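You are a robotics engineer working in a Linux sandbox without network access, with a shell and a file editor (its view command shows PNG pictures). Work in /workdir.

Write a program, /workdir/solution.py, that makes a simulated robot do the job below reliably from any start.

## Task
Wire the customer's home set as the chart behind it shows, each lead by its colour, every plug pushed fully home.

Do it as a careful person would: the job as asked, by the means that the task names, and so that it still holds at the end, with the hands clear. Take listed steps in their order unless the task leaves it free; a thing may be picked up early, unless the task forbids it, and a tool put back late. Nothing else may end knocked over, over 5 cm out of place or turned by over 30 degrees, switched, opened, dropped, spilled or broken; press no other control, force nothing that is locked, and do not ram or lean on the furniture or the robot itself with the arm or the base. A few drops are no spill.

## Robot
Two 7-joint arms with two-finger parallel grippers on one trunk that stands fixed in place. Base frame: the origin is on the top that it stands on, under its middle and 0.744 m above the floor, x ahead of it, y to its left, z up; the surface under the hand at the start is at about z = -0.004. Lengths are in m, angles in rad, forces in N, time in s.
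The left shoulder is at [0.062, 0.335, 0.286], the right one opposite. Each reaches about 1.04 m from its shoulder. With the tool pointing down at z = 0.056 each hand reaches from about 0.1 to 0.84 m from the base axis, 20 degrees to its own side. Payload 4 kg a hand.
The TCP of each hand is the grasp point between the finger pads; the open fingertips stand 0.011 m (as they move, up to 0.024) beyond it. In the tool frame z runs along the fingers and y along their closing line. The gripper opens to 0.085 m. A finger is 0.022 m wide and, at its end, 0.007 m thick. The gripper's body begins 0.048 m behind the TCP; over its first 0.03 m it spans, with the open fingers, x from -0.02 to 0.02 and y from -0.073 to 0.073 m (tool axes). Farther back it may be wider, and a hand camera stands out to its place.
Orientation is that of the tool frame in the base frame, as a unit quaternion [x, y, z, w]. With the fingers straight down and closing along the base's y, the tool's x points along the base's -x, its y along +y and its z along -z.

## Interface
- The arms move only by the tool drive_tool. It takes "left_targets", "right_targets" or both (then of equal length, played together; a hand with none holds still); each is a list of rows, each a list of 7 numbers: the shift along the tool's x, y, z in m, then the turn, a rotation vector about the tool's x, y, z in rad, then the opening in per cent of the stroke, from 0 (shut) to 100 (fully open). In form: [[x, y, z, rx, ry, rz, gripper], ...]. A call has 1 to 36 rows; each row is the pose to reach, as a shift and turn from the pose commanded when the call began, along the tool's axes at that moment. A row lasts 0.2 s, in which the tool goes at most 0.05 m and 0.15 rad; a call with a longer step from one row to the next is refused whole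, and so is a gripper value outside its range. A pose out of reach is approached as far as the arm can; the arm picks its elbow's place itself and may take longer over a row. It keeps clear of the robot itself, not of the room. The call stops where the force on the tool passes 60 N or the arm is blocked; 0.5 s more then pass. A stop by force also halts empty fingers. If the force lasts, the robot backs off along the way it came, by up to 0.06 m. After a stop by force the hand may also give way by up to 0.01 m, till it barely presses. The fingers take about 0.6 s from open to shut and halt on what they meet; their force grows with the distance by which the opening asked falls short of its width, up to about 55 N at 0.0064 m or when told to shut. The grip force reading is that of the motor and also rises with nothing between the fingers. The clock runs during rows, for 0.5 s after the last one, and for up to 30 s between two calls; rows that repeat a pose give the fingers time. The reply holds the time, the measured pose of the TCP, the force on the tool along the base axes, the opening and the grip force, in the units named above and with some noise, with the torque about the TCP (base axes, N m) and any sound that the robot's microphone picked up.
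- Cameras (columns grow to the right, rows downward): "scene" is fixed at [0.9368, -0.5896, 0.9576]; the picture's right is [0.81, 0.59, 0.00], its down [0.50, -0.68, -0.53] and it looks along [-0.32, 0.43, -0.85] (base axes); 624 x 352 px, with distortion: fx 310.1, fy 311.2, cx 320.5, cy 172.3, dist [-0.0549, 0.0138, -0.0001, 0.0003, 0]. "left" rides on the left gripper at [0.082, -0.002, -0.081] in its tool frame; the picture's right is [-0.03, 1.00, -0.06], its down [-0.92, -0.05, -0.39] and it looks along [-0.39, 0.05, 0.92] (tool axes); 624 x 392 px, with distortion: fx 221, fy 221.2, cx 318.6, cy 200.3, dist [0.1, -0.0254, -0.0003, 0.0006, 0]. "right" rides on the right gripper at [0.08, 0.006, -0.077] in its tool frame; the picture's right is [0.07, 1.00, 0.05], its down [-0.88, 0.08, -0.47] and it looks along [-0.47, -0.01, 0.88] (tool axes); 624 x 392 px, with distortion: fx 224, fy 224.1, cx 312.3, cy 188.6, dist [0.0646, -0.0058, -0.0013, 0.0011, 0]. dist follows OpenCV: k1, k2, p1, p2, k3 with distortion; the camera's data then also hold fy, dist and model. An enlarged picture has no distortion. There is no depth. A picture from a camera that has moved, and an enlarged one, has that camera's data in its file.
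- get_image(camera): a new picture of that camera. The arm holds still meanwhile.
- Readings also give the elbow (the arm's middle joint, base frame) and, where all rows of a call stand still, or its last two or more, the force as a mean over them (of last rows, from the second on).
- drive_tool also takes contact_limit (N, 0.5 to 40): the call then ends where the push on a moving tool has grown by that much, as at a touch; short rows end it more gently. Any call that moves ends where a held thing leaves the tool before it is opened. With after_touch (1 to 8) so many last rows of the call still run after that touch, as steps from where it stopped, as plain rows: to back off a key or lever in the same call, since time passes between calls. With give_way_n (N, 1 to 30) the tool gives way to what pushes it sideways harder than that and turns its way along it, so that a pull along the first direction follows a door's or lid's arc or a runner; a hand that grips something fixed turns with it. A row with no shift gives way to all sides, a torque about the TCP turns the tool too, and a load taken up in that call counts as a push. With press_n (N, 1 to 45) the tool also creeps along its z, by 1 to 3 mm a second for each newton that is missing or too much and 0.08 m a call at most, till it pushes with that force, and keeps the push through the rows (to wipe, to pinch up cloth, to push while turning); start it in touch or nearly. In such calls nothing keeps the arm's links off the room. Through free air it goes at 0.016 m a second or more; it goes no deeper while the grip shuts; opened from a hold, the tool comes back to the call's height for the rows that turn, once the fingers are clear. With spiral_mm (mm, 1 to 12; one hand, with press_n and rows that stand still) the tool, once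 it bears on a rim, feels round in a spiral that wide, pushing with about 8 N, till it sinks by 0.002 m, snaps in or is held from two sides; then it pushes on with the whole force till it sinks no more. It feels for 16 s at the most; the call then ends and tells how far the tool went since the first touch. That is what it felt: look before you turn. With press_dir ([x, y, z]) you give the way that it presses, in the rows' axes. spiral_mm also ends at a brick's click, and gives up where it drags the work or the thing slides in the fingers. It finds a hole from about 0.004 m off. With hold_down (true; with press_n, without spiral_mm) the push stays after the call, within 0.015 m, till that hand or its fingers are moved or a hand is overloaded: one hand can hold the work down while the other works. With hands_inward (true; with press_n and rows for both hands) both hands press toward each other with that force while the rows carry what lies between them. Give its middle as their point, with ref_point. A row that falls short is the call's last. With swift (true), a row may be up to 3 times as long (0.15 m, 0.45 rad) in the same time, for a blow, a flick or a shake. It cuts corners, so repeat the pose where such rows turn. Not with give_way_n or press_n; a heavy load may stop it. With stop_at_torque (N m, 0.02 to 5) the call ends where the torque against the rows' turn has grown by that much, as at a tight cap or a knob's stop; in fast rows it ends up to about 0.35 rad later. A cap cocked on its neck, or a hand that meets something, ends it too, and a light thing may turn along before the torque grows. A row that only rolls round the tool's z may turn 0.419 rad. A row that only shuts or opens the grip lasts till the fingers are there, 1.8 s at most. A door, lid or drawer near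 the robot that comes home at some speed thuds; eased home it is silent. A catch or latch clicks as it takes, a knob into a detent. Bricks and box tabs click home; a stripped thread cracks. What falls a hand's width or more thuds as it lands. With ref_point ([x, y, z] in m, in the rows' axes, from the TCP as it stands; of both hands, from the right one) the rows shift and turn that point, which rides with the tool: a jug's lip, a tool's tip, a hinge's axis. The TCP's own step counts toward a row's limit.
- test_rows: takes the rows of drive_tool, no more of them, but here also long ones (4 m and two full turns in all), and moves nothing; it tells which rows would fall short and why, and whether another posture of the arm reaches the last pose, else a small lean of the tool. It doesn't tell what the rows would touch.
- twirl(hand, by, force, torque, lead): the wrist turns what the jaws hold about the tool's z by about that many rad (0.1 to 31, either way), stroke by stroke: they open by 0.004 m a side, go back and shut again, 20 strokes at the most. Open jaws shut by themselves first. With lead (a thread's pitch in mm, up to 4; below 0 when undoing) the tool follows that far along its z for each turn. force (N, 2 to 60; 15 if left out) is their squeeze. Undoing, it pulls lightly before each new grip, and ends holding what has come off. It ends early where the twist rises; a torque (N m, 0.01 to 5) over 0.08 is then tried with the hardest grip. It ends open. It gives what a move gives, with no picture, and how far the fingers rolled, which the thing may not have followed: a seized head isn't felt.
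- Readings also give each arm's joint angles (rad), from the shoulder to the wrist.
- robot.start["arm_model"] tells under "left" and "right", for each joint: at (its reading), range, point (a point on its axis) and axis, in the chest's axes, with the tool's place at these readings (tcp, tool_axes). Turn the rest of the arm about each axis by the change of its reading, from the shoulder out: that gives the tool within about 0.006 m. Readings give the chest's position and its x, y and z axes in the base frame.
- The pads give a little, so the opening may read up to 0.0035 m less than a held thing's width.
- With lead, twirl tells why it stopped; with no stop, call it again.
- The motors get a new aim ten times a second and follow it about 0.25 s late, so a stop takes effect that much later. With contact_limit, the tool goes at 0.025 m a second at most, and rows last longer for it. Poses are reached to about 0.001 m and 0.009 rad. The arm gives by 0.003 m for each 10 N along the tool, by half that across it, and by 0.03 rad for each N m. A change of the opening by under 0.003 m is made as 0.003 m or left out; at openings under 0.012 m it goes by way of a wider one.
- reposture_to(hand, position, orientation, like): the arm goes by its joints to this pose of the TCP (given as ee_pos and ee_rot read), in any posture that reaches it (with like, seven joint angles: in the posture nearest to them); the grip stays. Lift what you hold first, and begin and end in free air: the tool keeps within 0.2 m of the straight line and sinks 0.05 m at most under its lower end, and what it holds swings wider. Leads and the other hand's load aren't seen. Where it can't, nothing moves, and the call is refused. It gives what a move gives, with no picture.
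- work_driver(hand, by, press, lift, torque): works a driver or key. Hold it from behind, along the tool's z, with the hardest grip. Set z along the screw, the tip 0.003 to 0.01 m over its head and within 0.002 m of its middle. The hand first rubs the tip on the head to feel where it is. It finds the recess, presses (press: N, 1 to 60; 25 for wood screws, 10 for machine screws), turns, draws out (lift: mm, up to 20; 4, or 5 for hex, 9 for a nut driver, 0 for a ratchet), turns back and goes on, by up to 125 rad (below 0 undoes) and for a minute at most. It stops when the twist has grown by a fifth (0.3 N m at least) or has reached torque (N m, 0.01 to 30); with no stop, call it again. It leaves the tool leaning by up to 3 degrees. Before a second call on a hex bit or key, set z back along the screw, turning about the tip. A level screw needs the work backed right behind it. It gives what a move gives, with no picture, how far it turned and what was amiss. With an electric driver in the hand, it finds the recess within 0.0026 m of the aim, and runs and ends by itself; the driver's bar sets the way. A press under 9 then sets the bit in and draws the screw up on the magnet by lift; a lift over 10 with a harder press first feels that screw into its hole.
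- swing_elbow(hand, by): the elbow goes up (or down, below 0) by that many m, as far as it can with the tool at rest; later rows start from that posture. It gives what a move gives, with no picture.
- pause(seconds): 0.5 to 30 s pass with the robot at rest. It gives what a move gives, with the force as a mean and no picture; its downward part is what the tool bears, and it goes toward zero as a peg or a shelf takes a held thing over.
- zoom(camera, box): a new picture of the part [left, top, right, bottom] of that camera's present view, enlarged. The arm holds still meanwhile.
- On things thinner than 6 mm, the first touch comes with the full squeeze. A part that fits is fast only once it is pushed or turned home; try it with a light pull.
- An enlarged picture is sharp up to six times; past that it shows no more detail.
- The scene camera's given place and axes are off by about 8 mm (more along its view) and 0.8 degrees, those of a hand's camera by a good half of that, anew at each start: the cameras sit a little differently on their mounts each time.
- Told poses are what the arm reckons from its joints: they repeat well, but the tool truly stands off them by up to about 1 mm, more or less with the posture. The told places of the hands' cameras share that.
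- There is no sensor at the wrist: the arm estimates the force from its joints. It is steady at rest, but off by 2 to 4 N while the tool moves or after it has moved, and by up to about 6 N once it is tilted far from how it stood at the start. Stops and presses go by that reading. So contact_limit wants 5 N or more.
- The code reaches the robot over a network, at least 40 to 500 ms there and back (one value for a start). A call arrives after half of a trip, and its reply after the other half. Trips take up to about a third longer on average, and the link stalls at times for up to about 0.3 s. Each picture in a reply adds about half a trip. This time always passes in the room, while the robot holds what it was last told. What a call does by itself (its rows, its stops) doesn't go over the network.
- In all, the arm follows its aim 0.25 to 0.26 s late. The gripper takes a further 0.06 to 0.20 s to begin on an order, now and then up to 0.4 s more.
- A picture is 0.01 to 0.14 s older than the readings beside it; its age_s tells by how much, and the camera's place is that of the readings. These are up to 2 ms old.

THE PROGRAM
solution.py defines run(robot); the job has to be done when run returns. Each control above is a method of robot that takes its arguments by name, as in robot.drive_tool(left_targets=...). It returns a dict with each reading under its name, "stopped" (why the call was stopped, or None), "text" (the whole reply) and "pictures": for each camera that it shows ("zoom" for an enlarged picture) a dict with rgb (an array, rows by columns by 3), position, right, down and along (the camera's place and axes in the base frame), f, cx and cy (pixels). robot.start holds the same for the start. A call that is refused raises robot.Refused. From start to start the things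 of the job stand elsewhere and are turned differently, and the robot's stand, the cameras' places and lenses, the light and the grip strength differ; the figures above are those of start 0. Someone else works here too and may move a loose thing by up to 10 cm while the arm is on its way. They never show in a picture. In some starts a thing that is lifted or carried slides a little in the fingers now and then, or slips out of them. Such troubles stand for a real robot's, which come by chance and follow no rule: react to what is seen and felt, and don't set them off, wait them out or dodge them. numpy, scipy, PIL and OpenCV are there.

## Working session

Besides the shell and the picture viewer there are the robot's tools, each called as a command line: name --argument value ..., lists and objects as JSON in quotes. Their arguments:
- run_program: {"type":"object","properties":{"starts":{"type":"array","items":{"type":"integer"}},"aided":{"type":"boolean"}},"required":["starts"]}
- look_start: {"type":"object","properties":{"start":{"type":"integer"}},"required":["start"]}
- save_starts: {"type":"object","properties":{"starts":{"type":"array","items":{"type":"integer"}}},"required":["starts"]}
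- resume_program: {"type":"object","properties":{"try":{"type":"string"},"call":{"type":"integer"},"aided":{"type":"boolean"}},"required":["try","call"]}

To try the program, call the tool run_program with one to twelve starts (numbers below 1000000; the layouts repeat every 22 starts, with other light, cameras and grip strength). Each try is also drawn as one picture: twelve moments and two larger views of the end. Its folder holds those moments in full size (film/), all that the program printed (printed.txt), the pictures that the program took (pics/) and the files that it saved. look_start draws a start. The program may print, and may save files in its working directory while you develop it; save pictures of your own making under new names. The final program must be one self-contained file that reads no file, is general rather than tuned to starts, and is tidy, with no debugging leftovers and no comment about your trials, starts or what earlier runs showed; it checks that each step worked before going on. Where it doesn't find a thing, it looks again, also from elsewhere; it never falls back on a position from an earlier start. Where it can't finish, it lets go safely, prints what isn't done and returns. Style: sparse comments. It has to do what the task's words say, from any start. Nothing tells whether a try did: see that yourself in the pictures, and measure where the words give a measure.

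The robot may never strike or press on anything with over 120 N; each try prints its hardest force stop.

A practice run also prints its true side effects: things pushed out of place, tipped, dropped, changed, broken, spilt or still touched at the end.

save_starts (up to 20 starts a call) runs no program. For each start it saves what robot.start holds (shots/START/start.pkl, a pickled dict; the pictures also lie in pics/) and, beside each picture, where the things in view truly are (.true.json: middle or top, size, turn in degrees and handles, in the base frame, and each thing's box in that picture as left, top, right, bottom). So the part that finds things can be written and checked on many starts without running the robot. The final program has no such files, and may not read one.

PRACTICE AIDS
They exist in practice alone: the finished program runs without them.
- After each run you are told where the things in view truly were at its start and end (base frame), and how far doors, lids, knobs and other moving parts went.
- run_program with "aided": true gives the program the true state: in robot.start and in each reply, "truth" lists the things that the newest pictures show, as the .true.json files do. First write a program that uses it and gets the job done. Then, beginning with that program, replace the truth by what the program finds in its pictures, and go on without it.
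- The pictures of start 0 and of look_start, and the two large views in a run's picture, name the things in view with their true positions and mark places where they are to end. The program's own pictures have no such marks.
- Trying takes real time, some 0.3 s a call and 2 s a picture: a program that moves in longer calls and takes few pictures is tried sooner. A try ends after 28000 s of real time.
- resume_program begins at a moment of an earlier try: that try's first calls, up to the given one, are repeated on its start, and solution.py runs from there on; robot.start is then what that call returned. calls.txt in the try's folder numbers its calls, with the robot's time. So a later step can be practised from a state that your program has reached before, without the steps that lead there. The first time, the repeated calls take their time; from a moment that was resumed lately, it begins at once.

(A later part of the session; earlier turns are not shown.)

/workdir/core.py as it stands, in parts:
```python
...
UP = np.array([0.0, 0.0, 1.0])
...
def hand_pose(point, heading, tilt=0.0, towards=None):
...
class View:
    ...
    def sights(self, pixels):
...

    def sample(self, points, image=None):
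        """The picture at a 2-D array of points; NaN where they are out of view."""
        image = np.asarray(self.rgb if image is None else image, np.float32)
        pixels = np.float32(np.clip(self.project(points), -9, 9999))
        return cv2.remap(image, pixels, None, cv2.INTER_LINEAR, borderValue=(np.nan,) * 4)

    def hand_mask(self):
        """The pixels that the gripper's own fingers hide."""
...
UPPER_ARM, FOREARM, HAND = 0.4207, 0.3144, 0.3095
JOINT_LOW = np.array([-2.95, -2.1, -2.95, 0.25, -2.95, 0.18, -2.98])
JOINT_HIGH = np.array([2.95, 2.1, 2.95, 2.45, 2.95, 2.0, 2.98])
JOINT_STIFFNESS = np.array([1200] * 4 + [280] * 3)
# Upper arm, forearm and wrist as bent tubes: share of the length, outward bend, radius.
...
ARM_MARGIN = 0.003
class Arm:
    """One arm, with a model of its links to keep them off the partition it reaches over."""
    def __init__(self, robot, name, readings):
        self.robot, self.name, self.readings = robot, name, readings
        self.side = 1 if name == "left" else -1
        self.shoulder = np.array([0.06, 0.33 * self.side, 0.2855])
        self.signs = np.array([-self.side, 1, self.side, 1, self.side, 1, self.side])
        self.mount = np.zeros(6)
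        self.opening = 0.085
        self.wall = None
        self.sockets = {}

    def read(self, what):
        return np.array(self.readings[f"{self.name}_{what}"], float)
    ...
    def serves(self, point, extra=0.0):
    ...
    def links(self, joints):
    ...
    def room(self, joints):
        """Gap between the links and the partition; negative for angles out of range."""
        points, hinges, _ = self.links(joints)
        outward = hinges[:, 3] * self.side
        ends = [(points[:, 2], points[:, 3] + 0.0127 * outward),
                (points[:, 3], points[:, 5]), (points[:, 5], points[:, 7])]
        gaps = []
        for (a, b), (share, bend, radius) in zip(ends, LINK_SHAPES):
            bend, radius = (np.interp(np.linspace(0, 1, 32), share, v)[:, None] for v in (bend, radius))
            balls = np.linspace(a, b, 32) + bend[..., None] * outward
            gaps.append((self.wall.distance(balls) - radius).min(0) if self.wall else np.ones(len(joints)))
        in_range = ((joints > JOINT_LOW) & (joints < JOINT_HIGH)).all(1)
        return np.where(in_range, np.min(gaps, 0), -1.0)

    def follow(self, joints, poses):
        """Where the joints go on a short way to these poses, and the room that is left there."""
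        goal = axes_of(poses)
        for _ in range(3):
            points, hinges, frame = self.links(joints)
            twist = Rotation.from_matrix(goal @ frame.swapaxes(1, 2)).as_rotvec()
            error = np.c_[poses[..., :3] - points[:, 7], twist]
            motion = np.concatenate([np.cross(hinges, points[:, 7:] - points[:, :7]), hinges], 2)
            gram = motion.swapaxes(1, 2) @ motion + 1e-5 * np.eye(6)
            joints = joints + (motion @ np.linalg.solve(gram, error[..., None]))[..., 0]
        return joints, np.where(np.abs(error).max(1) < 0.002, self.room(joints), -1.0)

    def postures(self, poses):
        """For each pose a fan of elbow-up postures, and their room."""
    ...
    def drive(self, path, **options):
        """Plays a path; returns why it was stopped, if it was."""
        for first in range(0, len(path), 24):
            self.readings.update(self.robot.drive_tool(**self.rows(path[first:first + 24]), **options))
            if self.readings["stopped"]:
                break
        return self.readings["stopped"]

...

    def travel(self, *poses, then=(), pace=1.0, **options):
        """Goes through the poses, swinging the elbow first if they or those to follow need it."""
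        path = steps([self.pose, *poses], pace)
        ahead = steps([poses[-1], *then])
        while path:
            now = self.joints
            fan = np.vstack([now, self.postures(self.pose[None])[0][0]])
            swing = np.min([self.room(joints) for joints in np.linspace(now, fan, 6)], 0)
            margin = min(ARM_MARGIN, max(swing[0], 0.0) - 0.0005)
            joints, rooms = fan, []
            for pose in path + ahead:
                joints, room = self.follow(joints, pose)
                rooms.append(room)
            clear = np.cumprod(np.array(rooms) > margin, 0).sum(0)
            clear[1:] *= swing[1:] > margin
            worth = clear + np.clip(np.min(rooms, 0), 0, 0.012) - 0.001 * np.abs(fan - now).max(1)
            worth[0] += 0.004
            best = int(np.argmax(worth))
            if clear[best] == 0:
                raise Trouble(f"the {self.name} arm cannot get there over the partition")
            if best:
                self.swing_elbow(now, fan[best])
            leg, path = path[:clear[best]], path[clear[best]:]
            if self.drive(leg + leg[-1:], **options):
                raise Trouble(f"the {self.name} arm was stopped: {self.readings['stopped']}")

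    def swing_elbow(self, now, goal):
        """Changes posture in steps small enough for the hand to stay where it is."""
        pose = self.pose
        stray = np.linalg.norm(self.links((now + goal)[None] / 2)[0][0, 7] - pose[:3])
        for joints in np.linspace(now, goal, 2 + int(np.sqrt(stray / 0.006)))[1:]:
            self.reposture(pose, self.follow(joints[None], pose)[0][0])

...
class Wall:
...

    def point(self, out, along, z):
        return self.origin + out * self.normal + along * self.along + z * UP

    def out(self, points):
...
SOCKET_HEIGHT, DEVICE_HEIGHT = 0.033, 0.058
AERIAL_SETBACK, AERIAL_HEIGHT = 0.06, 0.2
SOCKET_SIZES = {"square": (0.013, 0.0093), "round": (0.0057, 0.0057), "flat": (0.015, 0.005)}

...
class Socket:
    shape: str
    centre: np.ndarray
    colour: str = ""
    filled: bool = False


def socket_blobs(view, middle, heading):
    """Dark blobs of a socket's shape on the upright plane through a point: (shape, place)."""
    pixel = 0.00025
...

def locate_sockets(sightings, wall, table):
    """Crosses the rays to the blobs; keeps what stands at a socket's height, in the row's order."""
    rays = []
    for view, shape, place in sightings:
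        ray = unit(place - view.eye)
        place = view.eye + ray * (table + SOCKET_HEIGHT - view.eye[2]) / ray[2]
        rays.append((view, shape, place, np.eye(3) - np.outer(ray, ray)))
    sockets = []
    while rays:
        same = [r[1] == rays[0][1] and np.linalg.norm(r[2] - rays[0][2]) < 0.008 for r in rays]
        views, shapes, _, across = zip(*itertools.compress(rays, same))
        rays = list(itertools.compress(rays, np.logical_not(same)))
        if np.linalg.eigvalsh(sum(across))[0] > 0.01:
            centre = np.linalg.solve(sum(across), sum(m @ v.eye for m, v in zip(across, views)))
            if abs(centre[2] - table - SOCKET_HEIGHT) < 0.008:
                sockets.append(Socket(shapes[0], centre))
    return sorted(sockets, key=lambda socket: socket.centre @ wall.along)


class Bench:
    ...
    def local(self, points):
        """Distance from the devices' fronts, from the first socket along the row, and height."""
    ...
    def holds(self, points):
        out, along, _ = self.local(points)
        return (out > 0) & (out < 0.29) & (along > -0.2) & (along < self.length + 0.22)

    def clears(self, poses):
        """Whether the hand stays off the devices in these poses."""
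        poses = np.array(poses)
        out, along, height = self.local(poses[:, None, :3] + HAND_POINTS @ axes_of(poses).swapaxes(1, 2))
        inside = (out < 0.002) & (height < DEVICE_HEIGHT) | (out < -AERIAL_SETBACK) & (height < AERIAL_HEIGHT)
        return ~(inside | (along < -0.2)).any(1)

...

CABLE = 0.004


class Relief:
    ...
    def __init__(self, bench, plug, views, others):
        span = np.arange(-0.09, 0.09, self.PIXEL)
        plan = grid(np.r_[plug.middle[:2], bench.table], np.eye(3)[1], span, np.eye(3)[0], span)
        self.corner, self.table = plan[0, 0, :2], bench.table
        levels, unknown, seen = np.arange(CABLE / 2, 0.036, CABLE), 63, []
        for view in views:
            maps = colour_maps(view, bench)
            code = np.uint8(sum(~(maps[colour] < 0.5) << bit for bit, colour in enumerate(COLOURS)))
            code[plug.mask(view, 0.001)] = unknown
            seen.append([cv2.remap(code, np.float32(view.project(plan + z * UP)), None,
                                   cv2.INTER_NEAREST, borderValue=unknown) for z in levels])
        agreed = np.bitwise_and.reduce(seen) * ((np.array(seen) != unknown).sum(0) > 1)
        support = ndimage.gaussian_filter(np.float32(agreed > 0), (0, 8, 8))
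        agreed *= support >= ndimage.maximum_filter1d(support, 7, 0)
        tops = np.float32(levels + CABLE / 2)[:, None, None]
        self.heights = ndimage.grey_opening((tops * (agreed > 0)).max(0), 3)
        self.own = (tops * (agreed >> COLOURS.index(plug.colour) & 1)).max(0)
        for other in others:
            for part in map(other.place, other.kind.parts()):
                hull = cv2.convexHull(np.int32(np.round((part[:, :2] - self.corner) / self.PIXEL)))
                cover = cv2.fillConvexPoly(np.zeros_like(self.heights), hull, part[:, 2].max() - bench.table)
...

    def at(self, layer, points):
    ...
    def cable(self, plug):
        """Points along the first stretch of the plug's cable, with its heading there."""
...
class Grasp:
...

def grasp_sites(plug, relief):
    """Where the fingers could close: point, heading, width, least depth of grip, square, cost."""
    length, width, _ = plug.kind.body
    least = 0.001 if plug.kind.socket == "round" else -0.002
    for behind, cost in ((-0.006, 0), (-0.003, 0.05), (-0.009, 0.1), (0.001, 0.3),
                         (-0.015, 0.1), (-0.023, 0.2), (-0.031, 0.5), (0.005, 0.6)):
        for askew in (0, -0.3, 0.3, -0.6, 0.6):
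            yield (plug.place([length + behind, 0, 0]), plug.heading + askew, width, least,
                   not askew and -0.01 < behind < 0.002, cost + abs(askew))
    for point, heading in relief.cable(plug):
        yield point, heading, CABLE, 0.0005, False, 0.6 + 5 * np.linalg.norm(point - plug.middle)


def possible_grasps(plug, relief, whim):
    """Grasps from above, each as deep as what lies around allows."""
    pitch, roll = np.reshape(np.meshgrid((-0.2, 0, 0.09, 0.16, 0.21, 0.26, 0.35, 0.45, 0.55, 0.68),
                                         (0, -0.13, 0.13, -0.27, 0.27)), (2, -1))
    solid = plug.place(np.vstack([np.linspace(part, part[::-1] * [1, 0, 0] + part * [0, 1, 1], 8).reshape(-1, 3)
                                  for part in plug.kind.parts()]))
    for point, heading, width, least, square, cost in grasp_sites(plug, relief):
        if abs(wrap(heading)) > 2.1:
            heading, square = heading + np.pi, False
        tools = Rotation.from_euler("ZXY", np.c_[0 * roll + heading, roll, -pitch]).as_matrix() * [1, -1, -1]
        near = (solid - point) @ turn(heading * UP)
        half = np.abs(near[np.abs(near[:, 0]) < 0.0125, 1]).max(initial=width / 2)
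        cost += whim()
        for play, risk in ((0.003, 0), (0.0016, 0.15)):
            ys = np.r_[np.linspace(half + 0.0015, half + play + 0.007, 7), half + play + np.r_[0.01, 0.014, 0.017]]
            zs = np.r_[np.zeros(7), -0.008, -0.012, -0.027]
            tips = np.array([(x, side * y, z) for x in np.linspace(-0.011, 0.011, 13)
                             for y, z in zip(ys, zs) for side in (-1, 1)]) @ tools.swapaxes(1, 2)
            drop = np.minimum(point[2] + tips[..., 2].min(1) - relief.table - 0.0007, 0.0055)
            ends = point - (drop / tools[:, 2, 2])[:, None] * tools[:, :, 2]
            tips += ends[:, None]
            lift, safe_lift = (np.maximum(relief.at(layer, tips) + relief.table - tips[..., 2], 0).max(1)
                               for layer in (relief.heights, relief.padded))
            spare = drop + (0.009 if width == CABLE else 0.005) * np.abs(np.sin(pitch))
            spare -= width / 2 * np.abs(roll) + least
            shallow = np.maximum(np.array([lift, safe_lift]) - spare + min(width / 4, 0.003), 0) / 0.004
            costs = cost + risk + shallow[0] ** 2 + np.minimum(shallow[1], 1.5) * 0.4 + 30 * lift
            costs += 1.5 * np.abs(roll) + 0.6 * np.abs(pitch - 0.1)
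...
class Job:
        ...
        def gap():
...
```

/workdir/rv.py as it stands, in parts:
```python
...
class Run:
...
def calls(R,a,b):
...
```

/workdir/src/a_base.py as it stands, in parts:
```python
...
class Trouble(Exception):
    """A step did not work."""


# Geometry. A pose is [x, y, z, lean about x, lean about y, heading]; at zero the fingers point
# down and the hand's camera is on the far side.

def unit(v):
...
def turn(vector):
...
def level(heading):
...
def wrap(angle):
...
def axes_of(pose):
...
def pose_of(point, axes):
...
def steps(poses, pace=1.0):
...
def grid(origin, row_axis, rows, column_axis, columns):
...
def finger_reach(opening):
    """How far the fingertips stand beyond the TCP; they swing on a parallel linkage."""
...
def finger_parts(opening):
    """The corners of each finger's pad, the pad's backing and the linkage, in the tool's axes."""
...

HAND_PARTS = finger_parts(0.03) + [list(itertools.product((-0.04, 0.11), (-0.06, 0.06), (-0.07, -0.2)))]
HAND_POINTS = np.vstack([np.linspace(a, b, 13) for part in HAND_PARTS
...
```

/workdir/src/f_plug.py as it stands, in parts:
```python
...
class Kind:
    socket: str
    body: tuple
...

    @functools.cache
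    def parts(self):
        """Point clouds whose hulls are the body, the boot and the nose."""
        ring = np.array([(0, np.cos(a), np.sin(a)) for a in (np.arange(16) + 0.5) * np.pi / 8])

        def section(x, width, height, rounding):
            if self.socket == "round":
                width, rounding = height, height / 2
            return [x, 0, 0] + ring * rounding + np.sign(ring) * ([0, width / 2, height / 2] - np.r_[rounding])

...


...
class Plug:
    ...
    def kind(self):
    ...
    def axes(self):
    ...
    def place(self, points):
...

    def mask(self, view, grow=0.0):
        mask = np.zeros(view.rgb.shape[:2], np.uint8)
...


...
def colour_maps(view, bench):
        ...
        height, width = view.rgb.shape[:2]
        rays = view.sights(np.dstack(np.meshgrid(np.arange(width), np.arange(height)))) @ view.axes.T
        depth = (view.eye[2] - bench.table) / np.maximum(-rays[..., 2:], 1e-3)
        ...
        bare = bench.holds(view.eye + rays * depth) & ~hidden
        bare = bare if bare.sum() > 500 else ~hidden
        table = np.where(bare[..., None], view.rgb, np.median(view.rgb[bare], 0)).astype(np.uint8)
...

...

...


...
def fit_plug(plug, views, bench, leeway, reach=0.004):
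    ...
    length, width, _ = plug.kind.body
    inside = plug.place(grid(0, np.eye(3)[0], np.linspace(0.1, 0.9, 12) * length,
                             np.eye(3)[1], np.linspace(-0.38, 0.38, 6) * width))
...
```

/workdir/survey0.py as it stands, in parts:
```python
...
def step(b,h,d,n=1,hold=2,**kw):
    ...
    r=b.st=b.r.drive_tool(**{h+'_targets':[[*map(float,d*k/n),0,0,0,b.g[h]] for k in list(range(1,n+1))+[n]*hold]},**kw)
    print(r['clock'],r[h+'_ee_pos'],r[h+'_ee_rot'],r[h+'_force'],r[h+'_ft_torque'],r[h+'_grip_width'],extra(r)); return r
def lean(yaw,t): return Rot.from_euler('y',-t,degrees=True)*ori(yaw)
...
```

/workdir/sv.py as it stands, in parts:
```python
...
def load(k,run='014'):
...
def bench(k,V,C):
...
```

View /workdir/v/a.png

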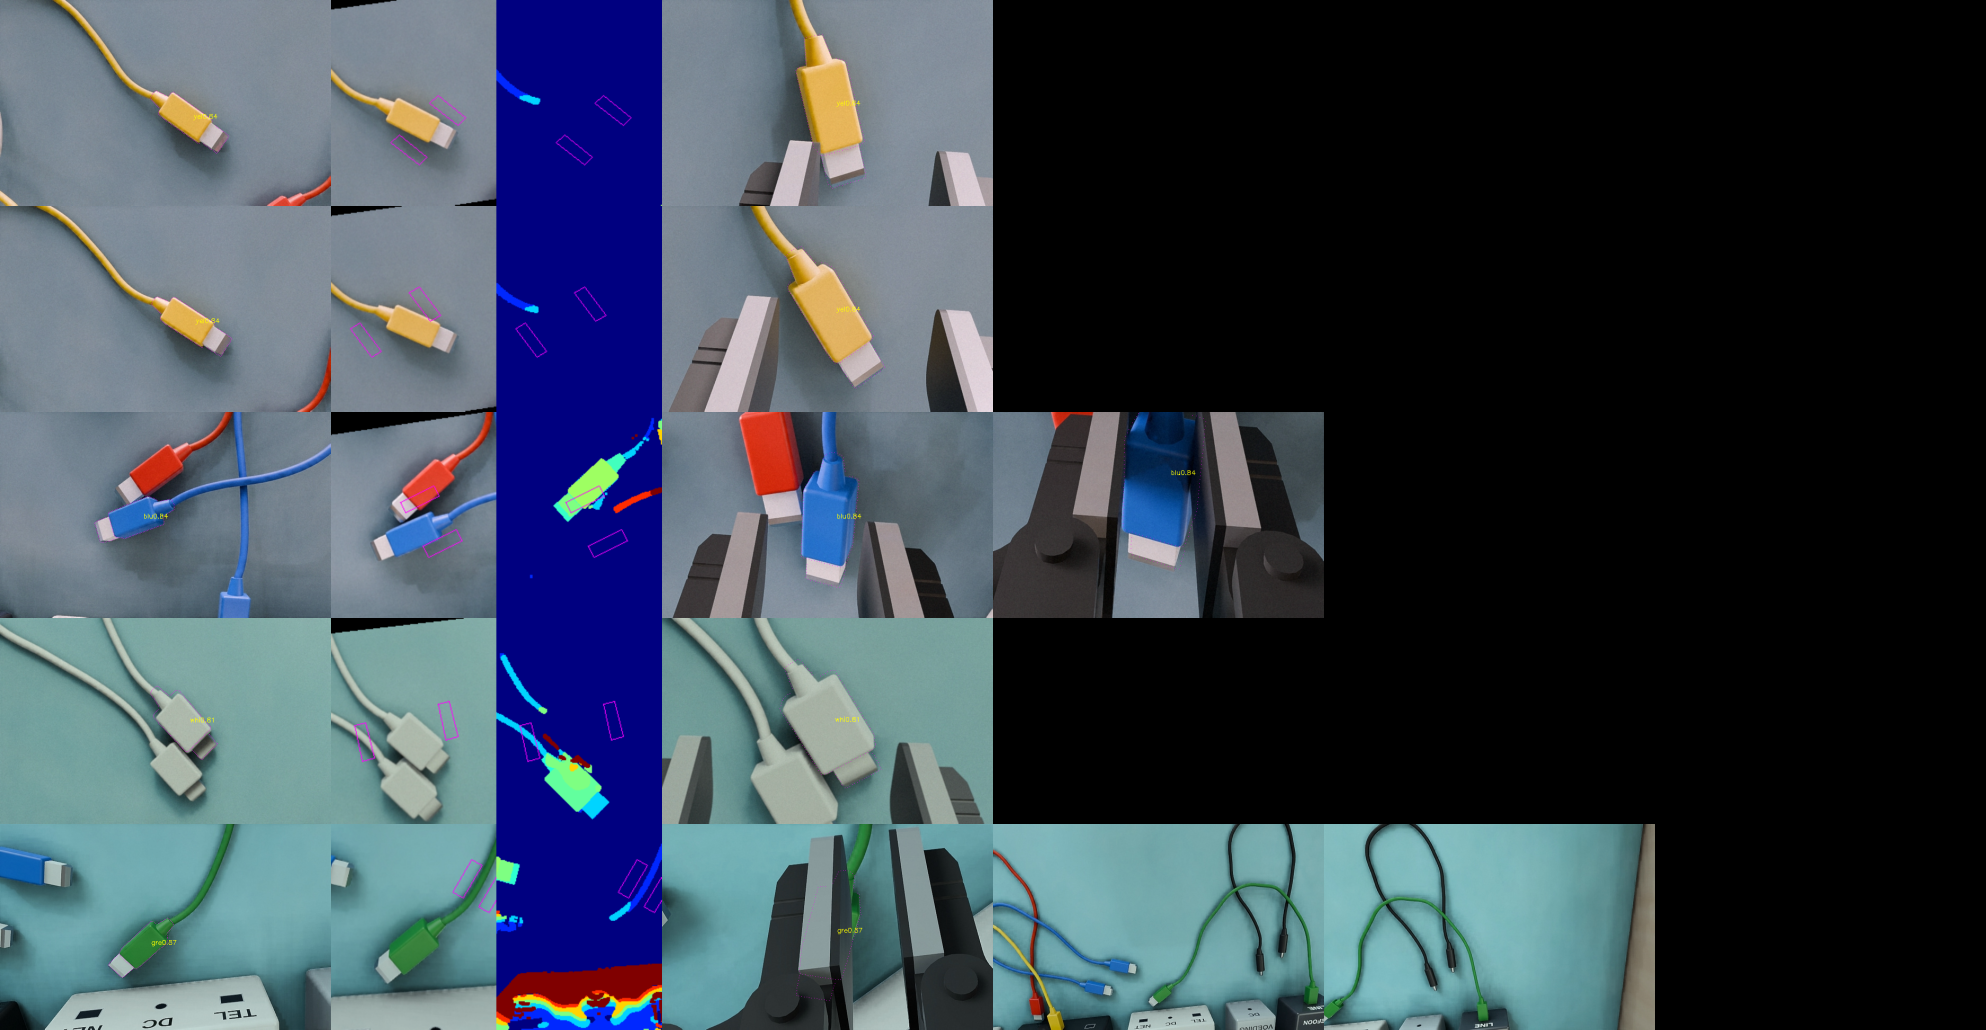

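```bash
cd /workdir && cat > t23.py <<'E'
from sv import *
from core import *
np.set_printoptions(precision=3,linewidth=220)
for k in range(11,22):
    V,C,L=load(k); b=bench(k,V,C); w=C['wall']; X=C['cloud']; out=w.out(X); T=C['table']
    low=X[(out>0.03)&(out<0.55)&(np.abs(X[:,2])<0.04)]; t=np.median(low[:,2])-0.007
    tops=X[(out>0.08)&(out<0.45)&(np.abs(X[:,2]-T-0.052)<0.012)]
    al=tops@w.along-b.origin@w.along
    print(k,'t%.1f'%(1000*(t-T)),len(tops),np.percentile(w.out(tops),[50,90,95,98]),np.percentile(al,[1,5,95,99]),end=' | ')
    o=[]
    for i in (1,3,10,11):
        s=b.sockets[i]; best=[]
        for n in('left','right'):
            a=Arm(None,n,L[0][2]); a.wall=w
            if not a.serves(s.centre): continue
            p=hand_pose(s.centre+0.019*b.normal+0.02*UP,b.heading,0.09); J,room=a.postures(p[None]); J=J[0]; room=room[0]
            P,H,_=a.links(J); lever=np.abs(np.cross(H,s.centre-P[:,:7])@b.normal); F=8.6/lever[:,4:].max(1)
            ok=room>0.008
            if ok.any(): j=np.argmax(F*ok); best.append('%s%d/%d(%d)'%(n[0],F[np.argmax(room)],F[j],lever[j,:4].max()*F[j]))
        o.append(','.join(best))
    print(*o)
E
python3 t23.py; python3 t18.py 016_start14 016_start16 016_start17 | grep -o "^016.*T0\|^016_start.. table est-true [-0-9.]*\| [a-z]\{3\} z[0-9.]* pit[-0-9]* rol[-0-9]* sc[0-9.]*" | tr '\n' ';' | sed 's/016/\n016/g'
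```

```text
11 t0.9 320 [0.238 0.249 0.255 0.269] [-0.028  0.009  0.753  0.826] | r26/40(19) r26/34(18) l27/28(13) l26/28(13)
12 t1.2 360 [0.241 0.254 0.258 0.265] [-0.038  0.01   0.754  0.773] | r27/39(19) r26/38(16)  l27/28(12)
13 t3.6 120 [0.239 0.25  0.253 0.265] [-0.014  0.041  0.733  0.751] | r27/39(19) r26/37(16)  l27/27(11)
14 t0.9 330 [0.241 0.252 0.253 0.263] [-0.035 -0.027  0.738  0.772] | r26/35(14) r26/32(15) l26/35(18) l26/34(17)
15 t4.1 209 [0.24  0.252 0.257 0.355] [-0.029  0.035  0.735  0.759] | r26/39(18) r26/36(16) l27/28(12) l27/29(13)
16 t2.4 222 [0.242 0.253 0.255 0.277] [-0.029  0.009  0.712  0.756] | r27/36(15) r26/30(14) l26/33(16) l26/33(17)
17 t1.2 366 [0.241 0.25  0.255 0.268] [-0.028 -0.006  0.734  0.758] | r26/37(15) r26/33(13) l26/36(17) l26/37(19)
18 t0.9 409 [0.243 0.257 0.259 0.265] [-0.028 -0.015  0.695  0.757] | r26/35(15) r26/34(17) l26/32(15) l26/31(13)
19 t1.5 350 [0.241 0.255 0.261 0.268] [-0.032 -0.029  0.749  0.756] | r26/38(17) r26/34(18) l26/30(14) l26/29(13)
20 t2.1 325 [0.24  0.25  0.254 0.256] [-0.022 -0.019  0.693  0.755] | r26/38(18) r26/34(17) l26/35(18) l26/35(18)
21 t1.2 359 [0.241 0.256 0.257 0.262] [-0.027 -0.005  0.747  0.757] | r26/39(20) r26/37(16) l27/29(13) l27/29(13)

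016_start14 table est-true -1.2; yel z6.0 pit-0 rol-0 sc0.99; whi z6.6 pit-1 rol1 sc1.01; whi z6.9 pit-0 rol5 sc0.98; whi z5.4 pit-0 rol2 sc1.02; whi z5.8 pit-4 rol-0 sc1.01; whi z5.8 pit-1 rol-1 sc1.02; whi z4.1 pit-2 rol4 sc1.03; whi z5.9 pit-1 rol1 sc1.01; yel z7.8 pit-2 rol0 sc0.99; bla z5.7 pit-1 rol-6 sc0.96; gre z7.7 pit-1 rol-2 sc0.94;
016_start16 table est-true 0.9; gre z7.4 pit-1 rol1 sc1.00; blu z5.8 pit-1 rol0 sc1.03; gre z7.0 pit-0 rol1 sc1.01; gre z7.7 pit-2 rol-2 sc1.00; yel z7.0 pit-1 rol1 sc1.03; red z6.9 pit-1 rol-0 sc1.02; red z8.0 pit0 rol1 sc1.01; whi z6.5 pit-3 rol-0 sc1.07; whi z6.3 pit0 rol-1 sc1.07; blu z8.6 pit-6 rol-1 sc1.02; yel z6.9 pit1 rol-0 sc1.04; yel z7.3 pit1 rol0 sc1.04; bla z5.2 pit1 rol0 sc1.02; bla z6.6 pit1 rol-4 sc1.00; yel z6.4 pit0 rol0 sc1.04; bla z32.5 pit-7 rol-1 sc1.02; bla z6.4 pit-0 rol-3 sc0.99; blu z11.5 pit-14 rol-10 sc1.02; blu z10.0 pit-8 rol2 sc1.02;
016_start17 table est-true 0.2; bla z6.2 pit1 rol-4 sc0.99; whi z5.8 pit1 rol3 sc1.03; whi z5.7 pit1 rol2 sc1.04; whi z6.1 pit-2 rol-0 sc1.03; blu z7.0 pit0 rol-0 sc0.99; red z7.6 pit-3 rol-0 sc0.98; whi z5.8 pit0 rol0 sc1.03; yel z5.6 pit1 rol0 sc1.01; gre z7.6 pit1 rol5 sc0.97; gre z7.7 pit0 rol2 sc0.96;
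```

```bash
cd /workdir && cat > t24.py <<'E'
from rv import *
for n in sys.argv[1:]:
    R=Run(n); b=R.bench; B=np.c_[b.normal,b.along,UP]
    for i,a in enumerate(R.att):
        if not a['push']: continue
        h=a['attempt']['arm']; s0=a['before']['st']; S=a['before']['socket']; t='%s:%d %s'%(n[-2:],i,a['attempt']['plug'].colour[:3])
        for r in [r for r in a['push'] if not r['snapped']][1:][-2:]+[r for r in a['push'] if r['snapped']][:1]:
            st=r['st']; F=np.subtract(st[h+'_force'],s0[h+'_force']); T=np.subtract(st[h+'_ft_torque'],s0[h+'_ft_torque'])-np.cross(S-st[h+'_ee_pos'],F)
            t+=' | %.1f F%d,%d,%d T%.2f,%.2f,%.2f%s'%(1000*r['gap'],*(F@B),*(T@B),'*'*r['snapped'])
        print(t)
E
python3 t24.py 016_start14 016_start16 016_start17; python3 - <<'E'
from rv import *
R=Run('016_start14'); calls(R,163,171)
E
```

```text
14:0 yel | 4.4 F16,-3,-3 T0.35,0.42,-0.16 | 4.2 F23,-3,-8 T0.22,0.67,-0.17 | -0.1 F20,-2,-8 T0.25,0.28,-0.13*
14:3 whi | -6.8 F3,0,-3 T0.21,0.29,0.07 | -7.0 F2,-1,-2 T0.22,0.29,0.06
14:4 whi | 8.0 F13,0,-6 T-0.23,-0.12,-0.16 | 8.1 F19,-1,-9 T-0.07,-0.06,-0.16
14:5 whi | 6.5 F14,1,-5 T-0.15,0.08,0.09 | 4.3 F15,0,-6 T-0.07,-0.12,0.05 | 0.8 F17,0,-7 T-0.08,0.21,0.13*
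14:7 whi | 4.6 F11,-4,-5 T0.76,0.04,-0.07 | 4.3 F18,-2,-6 T0.37,0.35,-0.07 | 0.3 F19,-2,-8 T0.42,0.38,0.06*
14:8 yel | 6.7 F13,-2,-4 T0.03,0.29,0.06 | 3.3 F14,-2,-5 T0.07,0.30,0.05 | 1.4 F18,-4,-5 T0.17,0.52,0.13*
14:10 gre | 2.0 F10,-1,-2 T0.21,-0.19,-0.03 | 0.3 F12,-2,-4 T0.33,-0.31,-0.20*
16:2 gre | 4.7 F12,0,-2 T-0.12,0.05,-0.06 | 4.7 F17,0,-5 T-0.05,-0.02,-0.10 | 0.4 F18,0,-8 T0.03,0.03,-0.06*
16:3 gre | -9.3 F44,8,-7 T-0.16,1.40,-0.33 | -9.3 F44,10,-9 T-0.14,1.33,-0.33
16:5 yel | 0.4 F7,-2,-2 T0.32,-0.07,0.00*
16:6 red | 1.6 F10,0,-3 T0.03,0.24,0.01 | -1.4 F12,0,-6 T0.16,0.10,-0.06*
16:8 whi | 6.1 F11,0,-7 T-0.25,-0.19,-0.08 | 4.6 F16,0,-10 T-0.22,-0.07,0.02 | -0.1 F15,-1,-8 T-0.01,0.05,-0.04*
16:9 whi | 3.7 F20,0,-9 T0.02,0.11,-0.17 | 3.6 F28,-2,-11 T0.18,0.10,-0.08
16:10 blu | 4.4 F6,0,-2 T0.13,0.13,0.07 | 1.2 F10,1,-2 T-0.00,0.23,0.06 | -0.3 F13,1,-5 T0.07,0.25,0.07*
16:13 bla | 1.0 F28,-2,-12 T0.08,0.11,-0.08 | 0.8 F28,0,-13 T-0.10,0.15,0.04
16:14 bla | 2.0 F27,0,-9 T0.14,0.39,0.10 | 1.9 F25,0,-10 T0.05,0.12,0.12
16:17 bla | 6.4 F25,0,-6 T0.05,0.00,0.02 | 6.4 F26,0,-7 T0.12,0.21,0.06
16:18 bla | 5.5 F10,0,-6 T0.20,-0.08,0.07 | 4.4 F15,1,-8 T-0.14,-0.18,0.16 | -0.1 F14,0,-7 T0.05,-0.28,0.15*
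17:0 bla | -4.1 F10,1,-3 T-0.49,0.50,0.11 | -6.3 F7,0,0 T-0.15,-0.25,-0.15
17:1 whi | -4.1 F34,-1,-7 T-0.07,0.77,0.04 | -5.9 F33,-1,-7 T-0.06,0.82,0.07 | -12.7 F33,8,-2 T-0.27,1.08,-0.34*
17:3 whi | 7.8 F11,-1,-5 T-0.02,-0.03,0.18 | 7.4 F17,-3,-7 T-0.11,-0.13,0.25
17:6 whi | 8.8 F13,-1,-5 T0.09,0.15,-0.06 | 7.4 F16,-1,-6 T0.01,-0.05,0.02
17:7 yel | 3.0 F13,-2,-4 T0.13,0.29,0.02 | -1.1 F12,-4,-4 T0.20,0.25,0.08*
17:8 gre | 5.1 F7,-2,-1 T0.56,0.14,-0.03 | 4.3 F11,-3,-3 T0.62,0.19,-0.05 | 0.6 F12,-3,-5 T0.41,0.25,-0.18*
17:9 gre | 4.5 F12,-1,-5 T0.39,-0.42,0.24 | 0.3 F13,-1,-4 T0.23,-0.20,-0.08*
163 drive l 195.2 [ 0.632  0.174  0.045  0.007 -0.082  0.074] [10.0, -0.1, -6.7] 0.0141 [ 0.5  0.9  0.4  1.4 -0.3  0.8 -0.1] []
164 drive l 196.5 [ 0.63   0.173  0.045  0.003 -0.074  0.07 ] [14.8, 0.0, -5.8] 0.0141 [ 0.5  0.9  0.3  1.4 -0.3  0.8 -0.1] []
165 drive l 197.9 [ 0.63   0.174  0.045  0.001 -0.078  0.074] [22.6, 0.1, -10.4] 0.0141 [ 0.5  0.9  0.3  1.4 -0.3  0.8 -0.1] []
166 drive l 199.2 [ 0.626  0.174  0.045  0.004 -0.066  0.076] [19.5, 0.9, -10.5] 0.0141 [ 0.5  0.9  0.3  1.4 -0.3  0.9 -0.1] ['heard: snap']
167 drive l 200.3 [ 0.626  0.174  0.045  0.003 -0.066  0.078] [23.9, 0.9, -12.4] 0.0141 [ 0.5  0.9  0.3  1.4 -0.3  0.9 -0.1] []
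168 drive l 202.9 [ 0.626  0.173  0.045  0.002 -0.062  0.074] [-0.8, 3.8, 1.0] 0.0141 [ 0.5  0.9  0.3  1.4 -0.3  0.9 -0.1] []
169 drive l 205.1 [ 0.626  0.173  0.045  0.002 -0.062  0.074] [2.6, 2.3, -0.3] 0.0208 [ 0.5  0.9  0.3  1.4 -0.3  0.9 -0.1] []
170 drive l 206.8 [ 0.628  0.173  0.109  0.004 -0.068  0.074] [1.5, 0.9, -1.5] 0.0208 [ 0.5  0.8  0.4  1.3 -0.3  1.  -0.1] []
```

```bash
cd /workdir && cp -r src v/src_016 && python3 - <<'E'
import re
def sub(f,a,b):
    s=open(f).read(); assert s.count(a)==1,(f,a,s.count(a)); open(f,'w').write(s.replace(a,b))
def between(f,a,b,new):
    s=open(f).read(); i=s.index(a); j=s.index(b,i) if b else len(s); open(f,'w').write(s[:i]+new+s[j:])
open('ed.py','w').write('''def sub(f,a,b):
    f='src/'+f+'.py'; s=open(f).read(); assert s.count(a)==1,(f,a,s.count(a)); open(f,'w').write(s.replace(a,b))
def between(f,a,b,new):
    f='src/'+f+'.py'; s=open(f).read(); assert s.count(a)==1,(f,a,s.count(a)); i=s.index(a); j=s.index(b,i) if b else len(s); open(f,'w').write(s[:i]+new+s[j:])
''')
from ed import *
between('a_base','HAND_PARTS =',None,'''@functools.cache
def hand_points(opening):
    """Points along the edges of the fingers and of the hand with its camera."""
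    palm = list(itertools.product((-0.04, 0.11), (-0.06, 0.06), (-0.07, -0.2)))
    return np.vstack([np.linspace(a, b, 13) for part in finger_parts(opening) + [palm]
                      for a, b in itertools.combinations(part, 2) if a[0] == b[0]])


''')
sub('a_base','''    """A step did not work."""
''','''    """A step did not work."""


class OutOfReach(Trouble):
    """An arm cannot get to a pose."""
''')
between('c_arm','JOINT_LOW =','JOINT_STIFF','''JOINT_LOW = np.array([-3.05, -2.2, -3.05, 0.15, -3.05, 0.08, -3.08])
JOINT_HIGH = np.array([3.05, 2.2, 3.05, 2.55, 3.05, 2.1, 3.08])
''')
sub('c_arm','''        self.sockets = {}
''','''        self.sockets = {}
        self.snapped = False
''')
sub('c_arm','partition; negative for angles out of range."""','partition; a joint near its stop counts as a small gap."""')
sub('c_arm','        gaps = []\n','        gaps = [0.03 * np.minimum(joints - JOINT_LOW, JOINT_HIGH - joints).min(1)]\n')
between('c_arm','        in_range = ((','\n    def follow','        return np.min(gaps, 0)\n')
sub('c_arm','''            if self.readings["stopped"]:
                break''','''            self.snapped |= "snap" in self.readings["text"]
            if self.readings["stopped"]:
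                break''')
between('c_arm','    def travel(','    def swing_elbow','''    def prepare(self, path, push=None):
        """Swings the elbow to suit a path; returns the room at each step as far as it then gets."""
        now = self.joints
        fan = np.vstack([now, self.postures(self.pose[None])[0][0]])
        swing = np.min([self.follow(joints, self.pose)[1] for joints in np.linspace(now, fan, 6)], 0)
        margin = np.clip(swing[0] - 0.0005, -0.01, ARM_MARGIN)
        joints, rooms = fan, np.zeros((len(path), len(fan)))
        for step, pose in enumerate(path):
            joints, rooms[step] = self.follow(joints, pose)
        clear = np.logical_and.accumulate(rooms > margin) & np.r_[True, swing[1:] > margin]
        worth = np.log(np.where(clear, rooms, 1).min(0).clip(0.001, 0.012)) - 0.1 * np.abs(fan - now).max(1)
        worth[0] += 0.3
        if push is not None:
            # The wrist's motors limit a push; it is strongest where two of them share the load.
            points, hinges, _ = self.links(joints)
            worth -= 15 * np.abs(np.cross(hinges[:, 4:], points[:, 7:] - points[:, 4:7]) @ push).max(1)
        best = int(np.argmax(worth + 10 * clear.sum(0)))
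        if best:
            self.swing_elbow(now, fan[best])
        return rooms[clear[:, best], best]

    def get_ready(self, *poses, push=None):
        """Takes a posture in which the hand can go through these poses without an elbow swing."""
        path = steps([self.pose, *poses])
        if len(self.prepare(path, push)) < len(path):
            raise OutOfReach(f"the {self.name} arm has no room there")

    def travel(self, *poses, pace=1.0, **options):
        """Goes through the poses, swinging the elbow wherever the room runs out."""
        path = steps([self.pose, *poses], pace)
        while path:
            rooms = self.prepare(path)
            count = len(rooms)
            if count == 0:
                raise OutOfReach(f"the {self.name} arm cannot get there over the partition")
            if count < len(path) and rooms.max() > 2 * ARM_MARGIN:
                count = np.flatnonzero(rooms > 2 * ARM_MARGIN)[-1] + 1
            leg, path = path[:count], path[count:]
            if self.drive(leg + leg[-1:], **options):
                raise Trouble(f"the {self.name} arm was stopped: {self.readings['stopped']}")

''')
sub('c_arm','stray / 0.006','stray / 0.003')

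sub('e_socket','0.06, 0.2\n','0.065, 0.19\n')
sub('e_socket','''    filled: bool = False
''','''    filled: bool = False
    home: bool = False
    gap: float = 0.0
    pushes: int = 0
''')
between('e_socket','    sockets = []\n    while rays','    def point(self, out','''    crossings = []
    while rays:
        same = [r[1] == rays[0][1] and np.linalg.norm(r[2] - rays[0][2]) < 0.008 for r in rays]
        eyes, shapes, _, across = zip(*itertools.compress(rays, same))
        rays = list(itertools.compress(rays, np.logical_not(same)))
        if np.linalg.eigvalsh(sum(across))[0] > 0.01:
            centre = np.linalg.solve(sum(across), sum(m @ eye for m, eye in zip(across, eyes)))
            if abs(centre[2] - bench.table - SOCKET_HEIGHT) < 0.008:
                crossings.append((shapes[0], centre, centre - np.mean(eyes, 0)))
    heights = [centre[2] for _, centre, _ in crossings]
    sockets = [Socket(shape, centre + ray * (np.median(heights) - centre[2]) / ray[2])
               for shape, centre, ray in crossings]
    return sorted(sockets, key=lambda socket: socket.centre @ bench.along)


class Bench:
    """The table in front of the row of devices."""

    def __init__(self, wall, cloud):
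        self.heading, self.normal, self.along = wall.heading, wall.normal, wall.along
        cloud = cloud[(wall.out(cloud) > 0.05) & (wall.out(cloud) < 0.55)]
        self.table = np.median(cloud[np.abs(cloud[:, 2]) < 0.04, 2]) - 0.008
        tops = cloud[(wall.out(cloud) < 0.45) & (np.abs(cloud[:, 2] - self.table - 0.053) < 0.012)]
        if len(tops) < 20:
            raise Trouble("the devices were not found")
        first, last = np.percentile(tops @ wall.along, [1, 99])
        self.origin = wall.point(np.percentile(wall.out(tops), 90) + 0.005, first, 0)
        self.length, self.sockets, self.sizes = last - first, [], []

    def align(self, sockets):
        out, along, _ = self.local(np.array([socket.centre for socket in sockets]))
        self.origin = self.point(np.median(out), along[0], -self.table)
        self.length, self.sockets = along[-1] - along[0], sockets
        self.rescale(1.0)

    def rescale(self, size):
        """Takes in a measured size of the set, on which the sockets' height over the table depends."""
        self.sizes.append(size)
        self.table = self.sockets[0].centre[2] - SOCKET_HEIGHT * np.median(self.sizes)

''')
sub('e_socket','def locate_sockets(sightings, wall, table):','def locate_sockets(sightings, bench):')
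sub('e_socket','ray * (table + SOCKET','ray * (bench.table + SOCKET')
sub('e_socket','rays.append((view, shape','rays.append((view.eye, shape')
sub('e_socket','(along < self.length + 0.22)','(along < self.length + 0.22 - out / 5)')
between('e_socket','    def clears(','        inside =','''    def clears(self, poses, opening=0.03):
        """Whether the hand stays off the devices in these poses."""
        poses = np.array(poses)
        hand = hand_points(round(opening, 3)) @ axes_of(poses).swapaxes(1, 2)
        out, along, height = self.local(poses[:, None, :3] + hand)
''')
sub('f_plug','''    def mask(self, view''','''    def flipped(self):
        return Plug(self.colour, np.r_[self.place([self.kind.body[0], 0, 0]), self.heading + np.pi, 0, 0, 1])

    def settle(self, table, eye):
        """Lays a plug that was seen all but on the table right on it."""
        self.state[4:6] *= np.abs(self.state[4:6]) > (0.06, 0.1 + (self.kind.socket == "round"))
        lowest = self.place(np.vstack(self.kind.parts()))[:, 2].min() - table
        if lowest < 0.0025:
            ray = self.middle - eye
            self.state[:3] -= ray * lowest / ray[2]

    def mask(self, view''')

sub('g_grasp','''            code[plug.mask(view, 0.001)] = unknown
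''','''            code[bench.local(view.ground(bench.table))[0] < 0.003] = 0
            code[plug.mask(view, 0.001)] = unknown
''')
sub('b_view','''    def sample(self''','''    def ground(self, z):
        """Where each pixel's ray meets a level plane."""
        height, width = self.rgb.shape[:2]
        rays = self.sights(np.dstack(np.meshgrid(np.arange(width), np.arange(height)))) @ self.axes.T
        return self.eye + rays * (self.eye[2] - z) / np.maximum(-rays[..., 2:], 1e-3)

    def sample(self''')
between('f_plug','        rays = view.sights(np.dstack','        bare = bare if','''        ground, hidden = view.ground(bench.table), view.hand_mask()
        depth = (ground - view.eye) @ view.axes[:, 2]
        bare = bench.holds(ground) & ~hidden
''')
between('g_grasp','def grasp_sites(',None,'''def grasp_sites(plug, relief):
    """Where the fingers could close: point, heading, the two lines they would press on, square, cost."""
    length, width, height = plug.kind.body
    shoulder = 0 if plug.kind.socket == "round" else height / 2 - 0.0025
    sides = np.array([-0.5, 0.5])
    flanks = plug.place(grid(shoulder * UP, np.eye(3)[1], width * sides, np.eye(3)[0], np.arange(0.001, length, 0.002)))
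    for behind, cost in ((0.018, 0), (0.021, 0.03), (0.015, 0.05), (0.024, 0.2), (0.028, 0.4),
                         (0.011, 0.1), (0.004, 0.2), (-0.004, 0.5), (0.032, 0.6)):
        for askew in (0, -0.3, 0.3, -0.6, 0.6, -0.9, 0.9):
            yield (plug.place([behind, 0, 0]), plug.heading + askew, flanks,
                   not askew and 0.014 < behind < 0.025, cost + abs(askew))
    for point, heading in relief.cable(plug):
        flanks = grid(point + 0.0015 * UP, level(heading + np.pi / 2), CABLE * sides,
                      level(heading), np.arange(-0.012, 0.012, 0.0005))
        yield point, heading, flanks, False, 0.4 + 5 * np.linalg.norm(point - plug.middle)


def fingertips(gap):
    """Points on the underside of the open fingers, from the middle between their tips."""
    ys = np.r_[np.linspace(-0.0015, 0.007, 7), 0.01, 0.014, 0.017] + gap / 2
    zs = np.r_[np.zeros(7), -0.008, -0.012, -0.027]
    return np.array([(x, side * y, z) for x in np.linspace(-0.011, 0.011, 13)
                     for y, z in zip(ys, zs) for side in (-1, 1)])


def possible_grasps(plug, relief, whim):
    """Grasps from above, each as deep as what lies around allows."""
    pitch, roll = np.reshape(np.meshgrid((-0.2, 0, 0.08, 0.15, 0.21, 0.26, 0.35, 0.45, 0.55, 0.68),
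                                         (0, -0.13, 0.13, -0.27, 0.27)), (2, -1))
    solid = plug.place(np.vstack([np.linspace(part, part[::-1] * [1, 0, 0] + part * [0, 1, 1], 8).reshape(-1, 3)
                                  for part in plug.kind.parts()]))
    for point, heading, flanks, square, cost in grasp_sites(plug, relief):
        if abs(wrap(heading)) > WIDEST_TURN:
            heading, square = heading + np.pi, False
        tools = Rotation.from_euler("ZXY", np.c_[0 * roll + heading, roll, -pitch]).as_matrix() * [1, -1, -1]
        width = np.linalg.norm(flanks[0, 0] - flanks[1, 0]) / plug.state[6]
        near = (solid - point) @ turn(heading * UP)
        half = np.abs(near[np.abs(near[:, 0]) < 0.0125, 1]).max(initial=width / 2)
        cost += whim()
        for play, risk in ((0.003, 0), (0.0016, 0.15)):
            tips = fingertips(2 * (half + play)) @ tools.swapaxes(1, 2)
            drop = np.minimum(point[2] + tips[..., 2].min(1) - relief.table - 0.0004, 0.0055)
            ends = point - (drop / tools[:, 2, 2])[:, None] * tools[:, :, 2]
            tips += ends[:, None]
            lift, safe_lift = (np.maximum(relief.at(layer, tips) + relief.table - tips[..., 2], 0).max(1)
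                               for layer in (relief.heights, relief.padded))
            lift = np.where(safe_lift < 0.005, safe_lift, lift)
            ends[:, 2] += lift
            on_pad = (flanks - ends[:, None, None]) @ tools[:, None]
            bite = np.sort(-on_pad[..., 2] * (np.abs(on_pad[..., 0]) < 0.0105))[..., -3].min(1)
            depth = drop - lift
            costs = cost + risk + 30 * lift + 0.6 * np.minimum((safe_lift - lift) / 0.006, 1)
            costs += np.clip(1 - bite / 0.004, 0, 1) + 1.5 * np.abs(roll) + 0.6 * np.abs(pitch - 0.06)
            points = ends - finger_reach(width) * tools[:, :, 2]
            for i in np.flatnonzero(bite > 0.001):
                firm = square and not roll[i] and abs(pitch[i]) < 0.4 and depth[i] > 0.002
                yield Grasp(pose_of(points[i], tools[i]), plug, width, 2 * (half + play), firm, costs[i])


''')
sub('g_grasp','CABLE = 0.004\n','CABLE = 0.004\nWIDEST_TURN = 2.1\n')
E
sed -n '/^def colour_maps/,/shrink = /p' src/f_plug.py
```

```text
def colour_maps(view, bench):
    """For each lead's colour, how much each pixel shows it, judged against the table nearby."""
    if view.colours is None:
        height, width = view.rgb.shape[:2]
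        ground, hidden = view.ground(bench.table), view.hand_mask()
        depth = (ground - view.eye) @ view.axes[:, 2]
        bare = bench.holds(ground) & ~hidden
        bare = bare if bare.sum() > 500 else ~hidden
        table = np.where(bare[..., None], view.rgb, np.median(view.rgb[bare], 0)).astype(np.uint8)
        shrink = min(31 * np.median(depth) / (0.08 * view.f), 1.0)
```

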